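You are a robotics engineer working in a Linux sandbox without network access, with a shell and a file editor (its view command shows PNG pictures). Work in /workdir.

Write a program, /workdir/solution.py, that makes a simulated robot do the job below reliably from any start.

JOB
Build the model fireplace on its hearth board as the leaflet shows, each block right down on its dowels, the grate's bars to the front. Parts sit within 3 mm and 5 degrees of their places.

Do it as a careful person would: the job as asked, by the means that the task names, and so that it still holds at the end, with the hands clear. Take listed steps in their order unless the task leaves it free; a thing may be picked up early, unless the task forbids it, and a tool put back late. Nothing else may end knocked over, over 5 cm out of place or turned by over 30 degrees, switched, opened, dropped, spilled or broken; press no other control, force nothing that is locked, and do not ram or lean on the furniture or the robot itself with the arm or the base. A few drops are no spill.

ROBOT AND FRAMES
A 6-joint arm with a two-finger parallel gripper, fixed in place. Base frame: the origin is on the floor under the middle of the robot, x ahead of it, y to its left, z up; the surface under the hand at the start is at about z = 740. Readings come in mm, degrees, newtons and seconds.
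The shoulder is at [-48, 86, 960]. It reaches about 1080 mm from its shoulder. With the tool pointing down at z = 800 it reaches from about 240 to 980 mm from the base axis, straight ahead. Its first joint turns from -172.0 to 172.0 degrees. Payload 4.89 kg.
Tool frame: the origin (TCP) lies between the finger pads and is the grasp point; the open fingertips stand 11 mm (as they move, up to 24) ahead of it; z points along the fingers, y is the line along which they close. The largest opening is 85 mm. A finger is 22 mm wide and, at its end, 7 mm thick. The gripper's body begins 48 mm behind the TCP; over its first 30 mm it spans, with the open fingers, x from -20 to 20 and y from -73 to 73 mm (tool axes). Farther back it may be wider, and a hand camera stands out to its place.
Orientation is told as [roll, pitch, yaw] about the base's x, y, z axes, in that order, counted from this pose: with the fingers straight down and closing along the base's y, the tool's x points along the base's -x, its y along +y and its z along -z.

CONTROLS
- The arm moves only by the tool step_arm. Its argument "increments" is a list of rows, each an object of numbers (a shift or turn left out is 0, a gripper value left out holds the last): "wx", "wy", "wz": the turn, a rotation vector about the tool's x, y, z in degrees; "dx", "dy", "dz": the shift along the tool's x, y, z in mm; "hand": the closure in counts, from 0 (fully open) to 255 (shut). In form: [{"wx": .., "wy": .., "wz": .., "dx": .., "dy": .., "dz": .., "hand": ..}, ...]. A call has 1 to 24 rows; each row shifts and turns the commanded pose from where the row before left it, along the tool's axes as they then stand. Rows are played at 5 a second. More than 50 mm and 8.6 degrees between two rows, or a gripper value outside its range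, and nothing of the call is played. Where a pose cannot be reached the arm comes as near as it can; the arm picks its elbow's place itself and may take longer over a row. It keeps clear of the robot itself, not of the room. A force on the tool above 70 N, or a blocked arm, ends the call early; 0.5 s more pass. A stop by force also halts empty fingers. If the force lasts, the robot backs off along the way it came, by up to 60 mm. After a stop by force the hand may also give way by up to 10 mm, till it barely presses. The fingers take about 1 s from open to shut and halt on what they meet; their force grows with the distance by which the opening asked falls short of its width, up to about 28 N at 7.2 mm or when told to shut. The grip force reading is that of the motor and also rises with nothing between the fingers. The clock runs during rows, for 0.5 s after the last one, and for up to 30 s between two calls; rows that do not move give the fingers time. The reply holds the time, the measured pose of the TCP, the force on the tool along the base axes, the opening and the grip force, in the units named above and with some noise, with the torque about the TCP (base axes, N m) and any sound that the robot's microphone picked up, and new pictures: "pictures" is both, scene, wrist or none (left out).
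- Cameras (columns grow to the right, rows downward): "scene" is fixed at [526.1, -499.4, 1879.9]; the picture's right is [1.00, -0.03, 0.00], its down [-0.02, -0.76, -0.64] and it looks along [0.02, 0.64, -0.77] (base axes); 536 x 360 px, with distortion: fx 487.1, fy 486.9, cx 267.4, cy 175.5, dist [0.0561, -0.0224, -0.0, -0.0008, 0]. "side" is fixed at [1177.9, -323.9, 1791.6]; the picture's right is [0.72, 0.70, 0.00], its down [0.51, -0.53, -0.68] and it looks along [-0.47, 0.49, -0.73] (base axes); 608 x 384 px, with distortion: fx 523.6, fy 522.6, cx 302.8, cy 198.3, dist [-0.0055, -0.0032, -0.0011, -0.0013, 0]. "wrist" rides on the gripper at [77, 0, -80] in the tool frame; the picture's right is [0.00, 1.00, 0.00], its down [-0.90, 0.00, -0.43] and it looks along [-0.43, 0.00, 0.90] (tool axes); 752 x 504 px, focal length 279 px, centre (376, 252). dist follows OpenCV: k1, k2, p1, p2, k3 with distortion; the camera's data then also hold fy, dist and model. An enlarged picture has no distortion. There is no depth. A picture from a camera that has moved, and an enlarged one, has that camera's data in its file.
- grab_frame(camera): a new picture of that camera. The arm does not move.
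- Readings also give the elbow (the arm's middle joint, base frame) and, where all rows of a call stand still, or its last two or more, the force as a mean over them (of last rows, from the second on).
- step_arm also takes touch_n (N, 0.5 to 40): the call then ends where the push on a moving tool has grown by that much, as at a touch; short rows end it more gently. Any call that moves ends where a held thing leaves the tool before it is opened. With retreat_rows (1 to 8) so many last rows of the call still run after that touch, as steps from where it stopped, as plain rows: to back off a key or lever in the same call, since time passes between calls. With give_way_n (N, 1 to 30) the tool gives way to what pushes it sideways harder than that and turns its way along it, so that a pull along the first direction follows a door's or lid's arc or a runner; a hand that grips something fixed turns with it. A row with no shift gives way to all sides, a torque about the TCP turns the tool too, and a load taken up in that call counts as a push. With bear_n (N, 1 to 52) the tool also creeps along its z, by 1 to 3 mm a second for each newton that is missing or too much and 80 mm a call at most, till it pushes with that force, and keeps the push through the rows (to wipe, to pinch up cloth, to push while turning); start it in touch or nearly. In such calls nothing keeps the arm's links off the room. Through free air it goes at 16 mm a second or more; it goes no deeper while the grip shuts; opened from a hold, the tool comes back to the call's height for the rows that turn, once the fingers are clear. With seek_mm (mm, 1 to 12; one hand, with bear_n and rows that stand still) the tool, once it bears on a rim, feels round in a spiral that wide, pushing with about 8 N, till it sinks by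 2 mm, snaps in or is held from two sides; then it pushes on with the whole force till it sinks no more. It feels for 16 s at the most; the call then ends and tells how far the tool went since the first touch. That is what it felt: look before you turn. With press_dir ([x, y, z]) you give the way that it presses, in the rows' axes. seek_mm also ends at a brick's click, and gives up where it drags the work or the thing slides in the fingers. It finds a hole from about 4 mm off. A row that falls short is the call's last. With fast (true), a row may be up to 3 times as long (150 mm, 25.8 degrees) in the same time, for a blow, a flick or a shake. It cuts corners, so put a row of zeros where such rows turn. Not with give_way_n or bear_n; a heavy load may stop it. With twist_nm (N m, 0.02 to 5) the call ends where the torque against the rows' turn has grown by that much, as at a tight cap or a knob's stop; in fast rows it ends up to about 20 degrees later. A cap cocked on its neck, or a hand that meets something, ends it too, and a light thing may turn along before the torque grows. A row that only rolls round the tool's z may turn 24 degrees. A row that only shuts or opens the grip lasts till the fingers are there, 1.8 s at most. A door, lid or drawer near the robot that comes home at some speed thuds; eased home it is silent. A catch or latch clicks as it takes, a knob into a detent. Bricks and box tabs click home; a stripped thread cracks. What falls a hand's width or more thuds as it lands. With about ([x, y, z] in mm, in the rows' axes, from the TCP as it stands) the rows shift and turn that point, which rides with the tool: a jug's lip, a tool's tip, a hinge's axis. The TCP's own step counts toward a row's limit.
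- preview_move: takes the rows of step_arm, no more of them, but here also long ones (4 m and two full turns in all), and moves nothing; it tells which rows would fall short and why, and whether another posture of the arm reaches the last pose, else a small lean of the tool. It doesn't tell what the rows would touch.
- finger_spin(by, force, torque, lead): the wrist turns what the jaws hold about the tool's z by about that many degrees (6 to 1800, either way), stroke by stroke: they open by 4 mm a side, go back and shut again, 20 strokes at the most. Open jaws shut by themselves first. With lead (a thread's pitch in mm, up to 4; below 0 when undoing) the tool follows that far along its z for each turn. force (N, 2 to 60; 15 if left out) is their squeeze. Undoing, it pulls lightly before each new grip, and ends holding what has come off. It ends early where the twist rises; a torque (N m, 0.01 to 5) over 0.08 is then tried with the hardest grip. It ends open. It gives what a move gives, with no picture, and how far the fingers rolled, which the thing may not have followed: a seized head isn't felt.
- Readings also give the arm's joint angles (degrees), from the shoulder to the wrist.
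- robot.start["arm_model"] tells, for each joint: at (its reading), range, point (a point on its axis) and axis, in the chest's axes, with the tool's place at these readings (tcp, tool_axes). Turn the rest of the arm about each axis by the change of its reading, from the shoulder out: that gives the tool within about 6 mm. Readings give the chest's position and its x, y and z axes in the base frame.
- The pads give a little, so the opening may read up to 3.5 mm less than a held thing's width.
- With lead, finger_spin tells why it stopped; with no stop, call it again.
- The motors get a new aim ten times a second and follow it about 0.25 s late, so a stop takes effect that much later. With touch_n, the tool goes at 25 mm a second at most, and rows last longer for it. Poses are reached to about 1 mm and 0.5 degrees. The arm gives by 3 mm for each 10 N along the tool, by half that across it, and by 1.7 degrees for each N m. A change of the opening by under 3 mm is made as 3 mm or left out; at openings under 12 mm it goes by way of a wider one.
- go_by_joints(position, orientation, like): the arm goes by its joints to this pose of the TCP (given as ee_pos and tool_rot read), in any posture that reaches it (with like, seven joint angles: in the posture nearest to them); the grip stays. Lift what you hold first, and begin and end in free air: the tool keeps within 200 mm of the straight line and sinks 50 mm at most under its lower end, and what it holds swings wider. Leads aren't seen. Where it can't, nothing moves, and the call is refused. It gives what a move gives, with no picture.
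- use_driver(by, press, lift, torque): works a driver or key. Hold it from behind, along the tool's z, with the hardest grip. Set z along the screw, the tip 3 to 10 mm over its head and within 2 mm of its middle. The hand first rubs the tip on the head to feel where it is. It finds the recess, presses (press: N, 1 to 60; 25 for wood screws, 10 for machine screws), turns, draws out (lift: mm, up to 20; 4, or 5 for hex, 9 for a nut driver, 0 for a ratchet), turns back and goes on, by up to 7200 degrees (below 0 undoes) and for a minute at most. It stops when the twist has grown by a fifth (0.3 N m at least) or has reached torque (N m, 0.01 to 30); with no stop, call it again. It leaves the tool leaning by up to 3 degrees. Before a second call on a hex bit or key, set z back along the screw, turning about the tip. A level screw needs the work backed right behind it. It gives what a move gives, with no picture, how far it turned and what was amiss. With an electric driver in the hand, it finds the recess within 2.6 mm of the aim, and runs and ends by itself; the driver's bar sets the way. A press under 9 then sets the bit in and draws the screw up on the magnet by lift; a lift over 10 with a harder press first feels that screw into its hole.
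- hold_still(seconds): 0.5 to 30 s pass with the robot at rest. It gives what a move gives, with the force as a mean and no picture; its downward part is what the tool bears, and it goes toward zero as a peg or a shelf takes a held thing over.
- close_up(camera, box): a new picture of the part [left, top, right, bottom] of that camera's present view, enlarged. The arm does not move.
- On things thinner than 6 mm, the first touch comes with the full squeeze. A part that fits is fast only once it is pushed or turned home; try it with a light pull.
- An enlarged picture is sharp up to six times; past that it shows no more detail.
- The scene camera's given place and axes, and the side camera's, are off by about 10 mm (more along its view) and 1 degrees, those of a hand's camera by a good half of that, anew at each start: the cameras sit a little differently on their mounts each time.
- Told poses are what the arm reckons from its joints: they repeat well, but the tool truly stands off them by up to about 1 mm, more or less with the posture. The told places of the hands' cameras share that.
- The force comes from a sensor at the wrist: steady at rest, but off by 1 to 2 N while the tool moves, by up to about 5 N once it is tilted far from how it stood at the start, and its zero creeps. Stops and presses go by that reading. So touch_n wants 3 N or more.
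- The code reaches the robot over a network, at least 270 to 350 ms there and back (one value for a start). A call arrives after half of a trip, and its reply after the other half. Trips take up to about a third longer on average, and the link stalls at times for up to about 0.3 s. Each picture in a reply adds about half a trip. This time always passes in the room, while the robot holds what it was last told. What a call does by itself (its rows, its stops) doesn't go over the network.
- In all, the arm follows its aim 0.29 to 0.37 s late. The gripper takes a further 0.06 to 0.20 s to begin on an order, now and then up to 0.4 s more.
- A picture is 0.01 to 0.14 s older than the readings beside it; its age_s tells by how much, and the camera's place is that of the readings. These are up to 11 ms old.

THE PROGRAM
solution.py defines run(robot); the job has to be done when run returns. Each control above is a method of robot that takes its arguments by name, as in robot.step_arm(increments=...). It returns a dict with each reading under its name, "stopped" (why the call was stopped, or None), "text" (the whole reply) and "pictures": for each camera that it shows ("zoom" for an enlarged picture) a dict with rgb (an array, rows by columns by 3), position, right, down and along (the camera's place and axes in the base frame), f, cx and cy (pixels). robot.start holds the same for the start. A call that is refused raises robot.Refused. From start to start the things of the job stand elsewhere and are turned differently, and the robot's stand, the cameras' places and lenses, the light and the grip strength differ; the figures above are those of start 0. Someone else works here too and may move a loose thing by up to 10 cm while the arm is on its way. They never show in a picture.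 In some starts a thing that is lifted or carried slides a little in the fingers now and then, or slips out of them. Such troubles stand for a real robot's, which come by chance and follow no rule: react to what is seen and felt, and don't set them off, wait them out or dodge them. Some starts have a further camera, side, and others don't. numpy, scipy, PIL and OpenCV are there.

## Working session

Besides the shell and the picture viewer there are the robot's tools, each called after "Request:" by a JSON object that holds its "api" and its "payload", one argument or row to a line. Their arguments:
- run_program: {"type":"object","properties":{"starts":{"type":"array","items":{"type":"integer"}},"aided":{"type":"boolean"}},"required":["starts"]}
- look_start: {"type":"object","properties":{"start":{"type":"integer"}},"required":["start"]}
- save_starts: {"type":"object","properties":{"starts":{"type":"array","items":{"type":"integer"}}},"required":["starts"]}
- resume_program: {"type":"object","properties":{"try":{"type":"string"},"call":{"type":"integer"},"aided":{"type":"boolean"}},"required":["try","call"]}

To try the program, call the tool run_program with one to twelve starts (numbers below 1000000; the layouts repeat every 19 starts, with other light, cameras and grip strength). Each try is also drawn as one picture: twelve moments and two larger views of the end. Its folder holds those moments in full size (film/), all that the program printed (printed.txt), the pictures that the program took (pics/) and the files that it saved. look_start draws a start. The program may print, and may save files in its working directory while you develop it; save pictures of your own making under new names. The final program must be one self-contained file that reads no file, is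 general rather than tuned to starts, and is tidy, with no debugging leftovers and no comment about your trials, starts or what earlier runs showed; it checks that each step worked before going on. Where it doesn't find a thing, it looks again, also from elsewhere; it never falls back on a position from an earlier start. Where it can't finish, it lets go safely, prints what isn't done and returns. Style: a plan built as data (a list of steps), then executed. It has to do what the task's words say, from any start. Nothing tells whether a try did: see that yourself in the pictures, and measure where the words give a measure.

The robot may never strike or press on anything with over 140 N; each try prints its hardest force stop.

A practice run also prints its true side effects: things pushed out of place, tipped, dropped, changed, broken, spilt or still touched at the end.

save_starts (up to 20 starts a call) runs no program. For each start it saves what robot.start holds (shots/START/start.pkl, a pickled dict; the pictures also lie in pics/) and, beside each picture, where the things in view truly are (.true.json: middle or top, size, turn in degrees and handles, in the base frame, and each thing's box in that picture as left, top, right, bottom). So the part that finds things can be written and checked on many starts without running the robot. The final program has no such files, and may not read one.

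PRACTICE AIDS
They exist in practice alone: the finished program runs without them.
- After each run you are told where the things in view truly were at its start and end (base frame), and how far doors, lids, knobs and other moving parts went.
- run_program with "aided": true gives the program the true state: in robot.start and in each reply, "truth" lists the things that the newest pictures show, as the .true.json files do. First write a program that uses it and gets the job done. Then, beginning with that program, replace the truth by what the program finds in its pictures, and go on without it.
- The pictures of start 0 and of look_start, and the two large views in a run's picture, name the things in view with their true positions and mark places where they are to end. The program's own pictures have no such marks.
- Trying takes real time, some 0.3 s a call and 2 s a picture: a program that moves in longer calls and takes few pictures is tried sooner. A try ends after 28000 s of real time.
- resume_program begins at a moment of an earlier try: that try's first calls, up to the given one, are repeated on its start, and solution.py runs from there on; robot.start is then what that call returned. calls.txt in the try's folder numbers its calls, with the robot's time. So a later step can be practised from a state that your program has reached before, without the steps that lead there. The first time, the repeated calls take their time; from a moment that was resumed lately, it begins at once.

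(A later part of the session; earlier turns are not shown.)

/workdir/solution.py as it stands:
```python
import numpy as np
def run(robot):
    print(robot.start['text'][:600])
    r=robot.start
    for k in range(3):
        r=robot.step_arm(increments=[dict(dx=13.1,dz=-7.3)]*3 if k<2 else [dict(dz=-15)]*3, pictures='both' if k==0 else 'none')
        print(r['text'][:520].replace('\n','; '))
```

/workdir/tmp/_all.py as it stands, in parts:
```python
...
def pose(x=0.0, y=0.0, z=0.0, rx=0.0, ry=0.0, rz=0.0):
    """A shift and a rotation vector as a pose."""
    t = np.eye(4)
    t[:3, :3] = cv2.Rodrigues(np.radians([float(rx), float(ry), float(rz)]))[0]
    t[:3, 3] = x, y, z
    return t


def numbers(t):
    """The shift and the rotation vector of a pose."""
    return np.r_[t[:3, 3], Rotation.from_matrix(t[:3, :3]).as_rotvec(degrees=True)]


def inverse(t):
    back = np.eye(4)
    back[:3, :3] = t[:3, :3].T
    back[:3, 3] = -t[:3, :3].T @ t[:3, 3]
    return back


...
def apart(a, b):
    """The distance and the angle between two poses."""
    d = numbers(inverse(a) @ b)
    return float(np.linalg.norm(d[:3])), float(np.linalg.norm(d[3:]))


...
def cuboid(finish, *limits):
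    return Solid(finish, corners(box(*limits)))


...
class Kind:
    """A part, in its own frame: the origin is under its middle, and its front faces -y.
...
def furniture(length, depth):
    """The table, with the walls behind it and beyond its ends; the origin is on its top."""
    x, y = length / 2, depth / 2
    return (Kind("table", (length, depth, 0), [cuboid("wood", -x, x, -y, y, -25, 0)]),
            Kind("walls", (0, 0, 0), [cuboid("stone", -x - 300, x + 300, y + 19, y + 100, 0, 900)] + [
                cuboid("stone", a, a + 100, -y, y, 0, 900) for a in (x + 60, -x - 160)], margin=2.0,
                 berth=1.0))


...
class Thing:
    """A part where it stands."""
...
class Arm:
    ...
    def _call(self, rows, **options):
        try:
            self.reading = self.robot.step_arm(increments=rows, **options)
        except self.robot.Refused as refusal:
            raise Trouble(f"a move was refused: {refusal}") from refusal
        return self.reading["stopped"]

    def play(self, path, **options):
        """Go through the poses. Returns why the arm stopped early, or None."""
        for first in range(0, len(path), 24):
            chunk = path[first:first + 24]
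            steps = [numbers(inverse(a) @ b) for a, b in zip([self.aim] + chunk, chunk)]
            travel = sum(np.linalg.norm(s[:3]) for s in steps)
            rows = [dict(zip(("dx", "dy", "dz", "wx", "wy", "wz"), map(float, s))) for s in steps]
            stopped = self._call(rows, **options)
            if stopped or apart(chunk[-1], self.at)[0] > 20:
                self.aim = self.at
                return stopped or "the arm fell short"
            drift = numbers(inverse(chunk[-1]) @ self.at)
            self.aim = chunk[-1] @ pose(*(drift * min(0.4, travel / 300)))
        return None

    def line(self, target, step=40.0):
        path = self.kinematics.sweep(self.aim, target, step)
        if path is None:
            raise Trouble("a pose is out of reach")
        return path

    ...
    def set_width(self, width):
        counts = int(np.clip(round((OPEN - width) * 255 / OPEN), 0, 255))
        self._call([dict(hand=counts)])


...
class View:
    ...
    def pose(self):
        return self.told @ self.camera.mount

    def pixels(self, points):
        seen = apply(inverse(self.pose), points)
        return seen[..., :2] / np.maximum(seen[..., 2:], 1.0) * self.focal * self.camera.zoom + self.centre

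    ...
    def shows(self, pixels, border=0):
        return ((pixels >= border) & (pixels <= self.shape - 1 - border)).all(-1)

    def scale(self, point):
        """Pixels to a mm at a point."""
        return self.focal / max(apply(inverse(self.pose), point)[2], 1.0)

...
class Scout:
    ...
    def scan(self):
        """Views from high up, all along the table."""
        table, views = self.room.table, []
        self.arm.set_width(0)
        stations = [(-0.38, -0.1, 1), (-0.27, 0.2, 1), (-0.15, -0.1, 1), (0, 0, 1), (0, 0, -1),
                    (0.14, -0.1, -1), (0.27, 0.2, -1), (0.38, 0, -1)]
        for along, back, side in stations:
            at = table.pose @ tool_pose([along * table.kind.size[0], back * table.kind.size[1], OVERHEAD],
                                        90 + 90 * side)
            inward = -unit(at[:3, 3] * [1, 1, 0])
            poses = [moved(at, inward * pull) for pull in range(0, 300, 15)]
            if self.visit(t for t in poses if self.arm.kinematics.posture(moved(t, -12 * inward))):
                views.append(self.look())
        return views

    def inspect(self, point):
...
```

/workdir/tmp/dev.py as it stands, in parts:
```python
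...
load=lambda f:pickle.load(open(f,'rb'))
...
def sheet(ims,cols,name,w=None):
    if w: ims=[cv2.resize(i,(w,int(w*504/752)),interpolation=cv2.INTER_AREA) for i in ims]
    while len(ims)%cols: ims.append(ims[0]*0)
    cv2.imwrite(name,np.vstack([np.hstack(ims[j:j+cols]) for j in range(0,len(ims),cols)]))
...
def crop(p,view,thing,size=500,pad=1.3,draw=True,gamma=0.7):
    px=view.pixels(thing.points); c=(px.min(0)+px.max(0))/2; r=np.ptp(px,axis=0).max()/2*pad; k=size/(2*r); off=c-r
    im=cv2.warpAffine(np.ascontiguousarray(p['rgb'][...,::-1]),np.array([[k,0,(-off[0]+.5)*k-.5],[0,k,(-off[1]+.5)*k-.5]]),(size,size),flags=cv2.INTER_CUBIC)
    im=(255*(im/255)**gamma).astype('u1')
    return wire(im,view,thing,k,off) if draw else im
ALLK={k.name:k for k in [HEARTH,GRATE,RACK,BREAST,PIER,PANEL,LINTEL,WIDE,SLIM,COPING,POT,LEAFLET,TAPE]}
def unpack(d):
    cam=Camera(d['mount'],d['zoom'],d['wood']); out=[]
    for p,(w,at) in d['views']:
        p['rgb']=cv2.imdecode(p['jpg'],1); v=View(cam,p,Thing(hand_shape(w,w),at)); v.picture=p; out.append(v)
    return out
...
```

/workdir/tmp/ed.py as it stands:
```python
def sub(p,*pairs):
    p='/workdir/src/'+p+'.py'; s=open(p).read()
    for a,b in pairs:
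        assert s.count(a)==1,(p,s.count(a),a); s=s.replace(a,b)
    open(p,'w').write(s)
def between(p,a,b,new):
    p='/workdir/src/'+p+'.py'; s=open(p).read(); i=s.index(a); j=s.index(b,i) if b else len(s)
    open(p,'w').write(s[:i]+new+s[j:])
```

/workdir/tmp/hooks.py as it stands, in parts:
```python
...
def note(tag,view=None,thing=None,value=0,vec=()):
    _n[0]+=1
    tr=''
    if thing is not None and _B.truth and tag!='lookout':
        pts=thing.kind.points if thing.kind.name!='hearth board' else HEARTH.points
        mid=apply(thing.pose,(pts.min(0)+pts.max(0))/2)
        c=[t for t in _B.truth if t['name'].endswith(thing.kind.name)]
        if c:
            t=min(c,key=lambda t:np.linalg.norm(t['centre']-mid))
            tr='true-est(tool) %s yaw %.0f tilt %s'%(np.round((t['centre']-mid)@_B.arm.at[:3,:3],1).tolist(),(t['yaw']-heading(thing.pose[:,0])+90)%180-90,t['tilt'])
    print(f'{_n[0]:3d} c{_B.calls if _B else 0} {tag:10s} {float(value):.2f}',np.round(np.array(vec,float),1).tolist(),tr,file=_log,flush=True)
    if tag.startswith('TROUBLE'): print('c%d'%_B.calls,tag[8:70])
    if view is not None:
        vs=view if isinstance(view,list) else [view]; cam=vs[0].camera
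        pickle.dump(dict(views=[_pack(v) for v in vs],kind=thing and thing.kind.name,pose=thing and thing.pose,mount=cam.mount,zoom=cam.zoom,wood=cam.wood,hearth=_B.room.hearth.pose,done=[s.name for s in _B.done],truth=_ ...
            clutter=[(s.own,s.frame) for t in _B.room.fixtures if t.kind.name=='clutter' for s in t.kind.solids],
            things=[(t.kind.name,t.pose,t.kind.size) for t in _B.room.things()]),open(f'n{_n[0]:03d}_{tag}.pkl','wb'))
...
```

View /workdir/tmp/o.png

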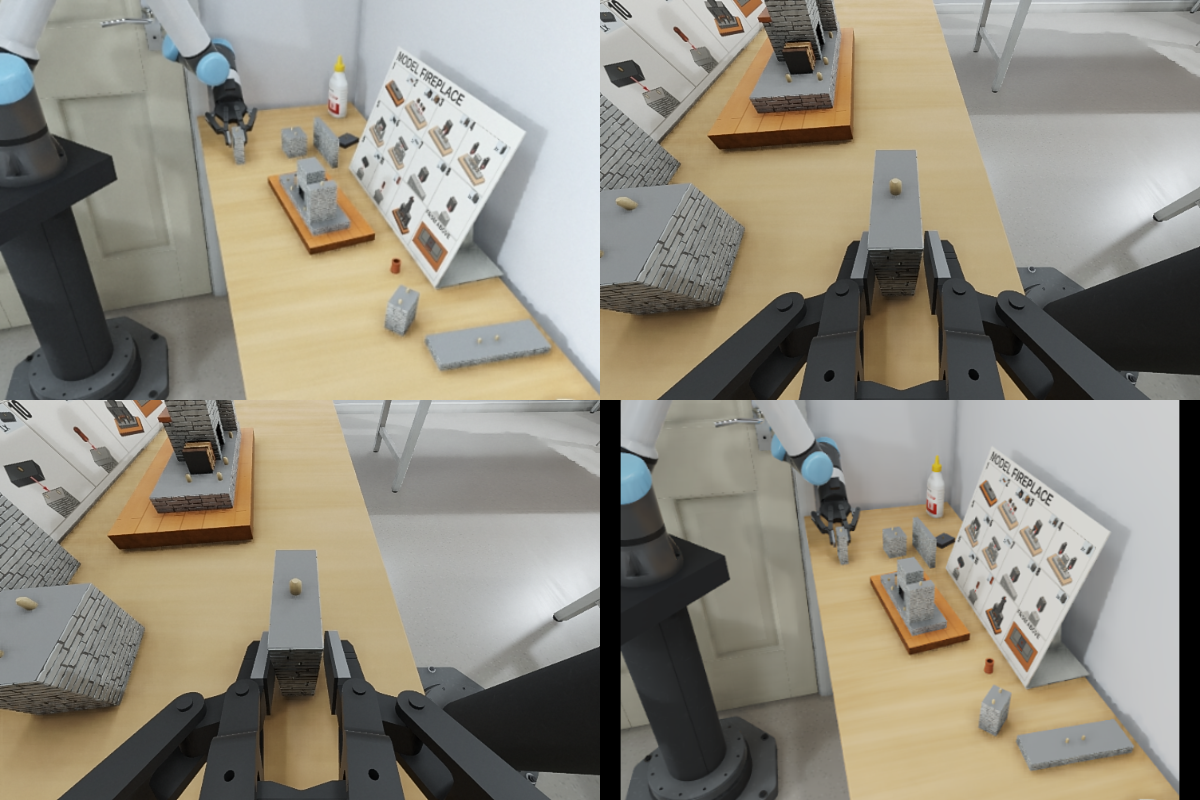

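```bash
cd /workdir
python3 - <<'E'
import sys; sys.path.insert(0,'tmp')
from ed import *
sub('20_parts',('''[cuboid("stone", -x - 300, x + 300, y + 19, y + 100, 0, 900)] + [
                cuboid("stone", a, a + 100, -y, y, 0, 900) for a in (x + 60, -x - 160)], margin=2.0,
                 berth=1.0))''','''[
                cuboid("stone", -x - 100, x + 100, y + 19, y + 100, 0, 900),
                cuboid("stone", -x - 100, -x - 12, -y - 400, y + 100, 0, 900),
                cuboid("stone", x + 60, x + 100, -y, y + 100, 0, 900),
            ], margin=2.0, berth=1.0))'''))
sub('60_scout',('''        self.arm.set_width(0)
        stations''','''        stations'''),('''-12 * inward))):
''','''-12 * inward))):
                if self.arm.width > 3:
                    self.arm.set_width(0)
'''))
between('30_arm','        for first in range(0, len(path), 24):','    def line(','''        start = self.aim
        for first in range(0, len(path), 24):
            chunk = path[first:first + 24]
            steps = [numbers(inverse(a) @ b) for a, b in zip([self.aim] + chunk, chunk)]
            rows = [dict(zip(("dx", "dy", "dz", "wx", "wy", "wz"), map(float, s))) for s in steps]
            stopped = self._call(rows, **options)
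            if stopped or apart(chunk[-1], self.at)[0] > 20:
                self.aim = self.at
                return stopped or "the arm fell short"
            self.aim = chunk[-1]
        drift = numbers(inverse(self.aim) @ self.at)
        self.aim = self.aim @ pose(*(drift * min(0.4, apart(start, self.aim)[0] / 300)))
        return None

''')
E
for a in "9 41,46" "10 136,139" "8 156,158" "12 23,24" "12 119,120"; do set -- $a; sed -n "$2p" runs/019_start$1/log.txt | sed -E 's/true-est\(tool\)//; s/, / /g' | cut -c1-130; done
cat > tmp/t29.py <<'E'
exec(open('/workdir/tmp/dev.py').read())
ims=[]
for f in sys.argv[1:]:
    d=load(glob.glob(f'runs/{f}/n*_lost.pkl')[0]); vs=unpack(d); c=d['pose'][:3,3]; r=max(ALLK[d['kind']].size)/2+15
    th=Thing(Kind('x',(0,0,0),[cuboid('stone',-r,r,-r,r,-1,1)]),pose(*c)); vs=sorted([v for v in vs if v.shows(v.pixels(c),5)],key=lambda v:-v.scale(c))[:4]
    row=[crop(v.picture,v,th,280,pad=1,draw=False) for v in vs]; ims+=row+[row[0]*0]*(4-len(row))
sheet(ims,4,'tmp/o.png')
E
python3 tmp/t29.py 019_start{3,9,13,14}
```

```text
 41 c145 placed     0.89 [-0.0 0.8 0.0 0.0 0.0 -0.2]  [0.1 0.5 0.1] yaw 0 tilt 0
 42 c145 == chimney breast 1.00 [90.0 -0.0 0.0 0.0 0.0 71.3 43.0 51.3 0.0 0.0 10.0] 
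 43 c148 lookout    0.00 [] 
 44 c150 pre        0.80 [-0.4 -0.1 0.0 0.0 0.0 -0.2]  [0.6 -0.2 -0.3] yaw -0 tilt 0
 45 c153 grip       -56.00 [-0.2 0.9 -0.2 -0.1 0.0 0.1] 
 46 c153 TROUBLE the chimney breast is not in the fingers 0.00 [] 
136 c457 == wide chimney block 0.00 [0.0 -29.0 180.0 -3.3 0.0 2.0 47.4 61.9 0.0 -2.9 -9.6] 
137 c461 lookout    0.00 [] 
138 c463 pre        0.85 [-0.3 0.2 -0.1 0.0 0.3 0.8]  [0.6 0.3 -0.9] yaw 1 tilt 163
139 c465 TROUBLE the fingers met something on their way to the wide chimney block 0.00 [] 
156 c501 lookout    0.00 [] 
157 c503 pre        0.00 [0.0 0.0 0.0 0.0 0.0 0.0]  [5.2 65.6 0.2] yaw 42 tilt 0
158 c503 TROUBLE the chimney pot is no longer where it was 0.00 [] 
 23 c84 lookout    328.00 [328.0] 
 24 c84 TROUBLE something has been moved 0.00 [] 
119 c391 lookout    4385.00 [4385.0] 
120 c391 TROUBLE something has been moved 0.00 [] 
```

View /workdir/tmp/o.png

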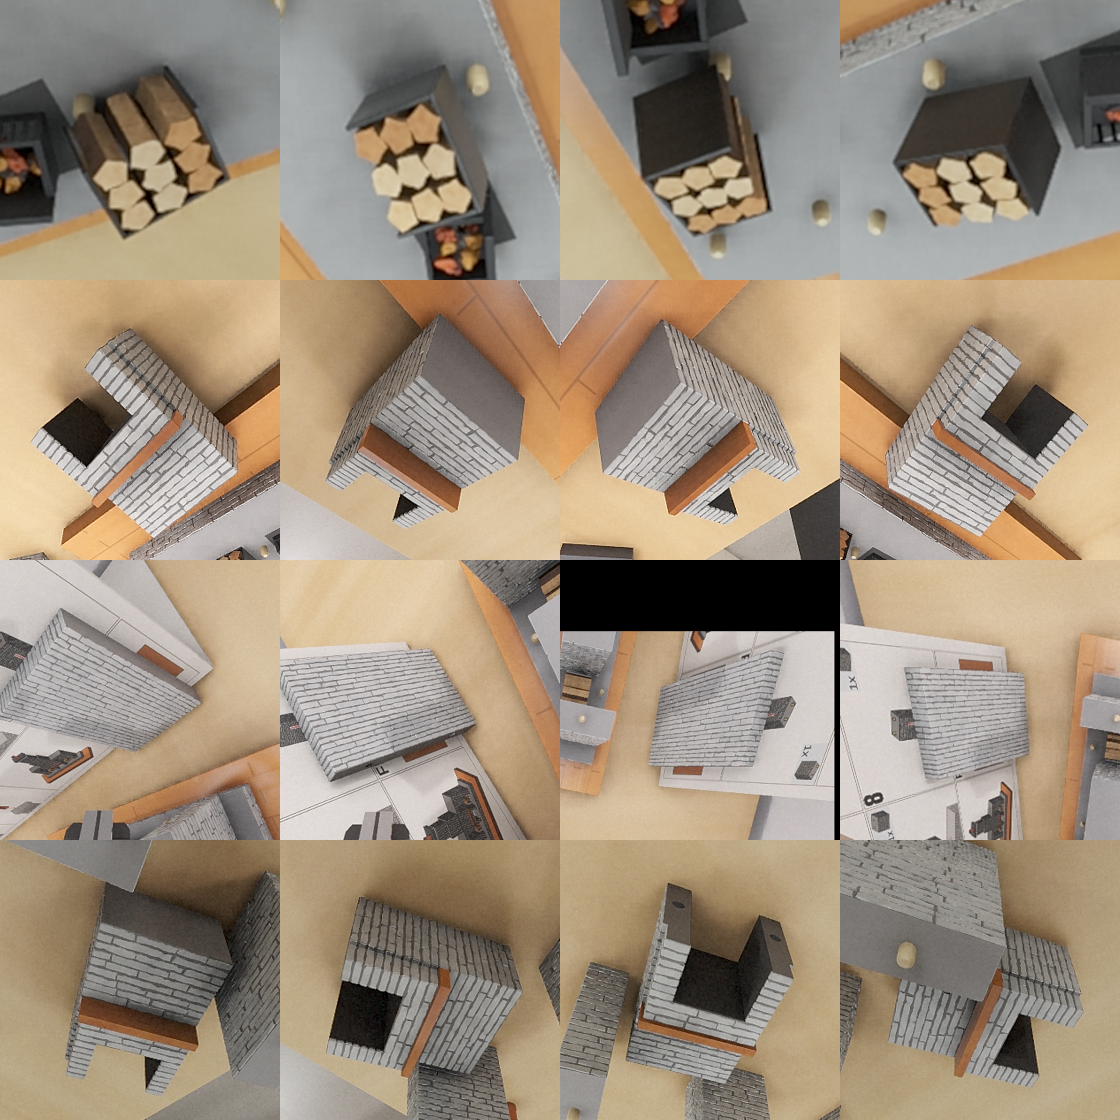

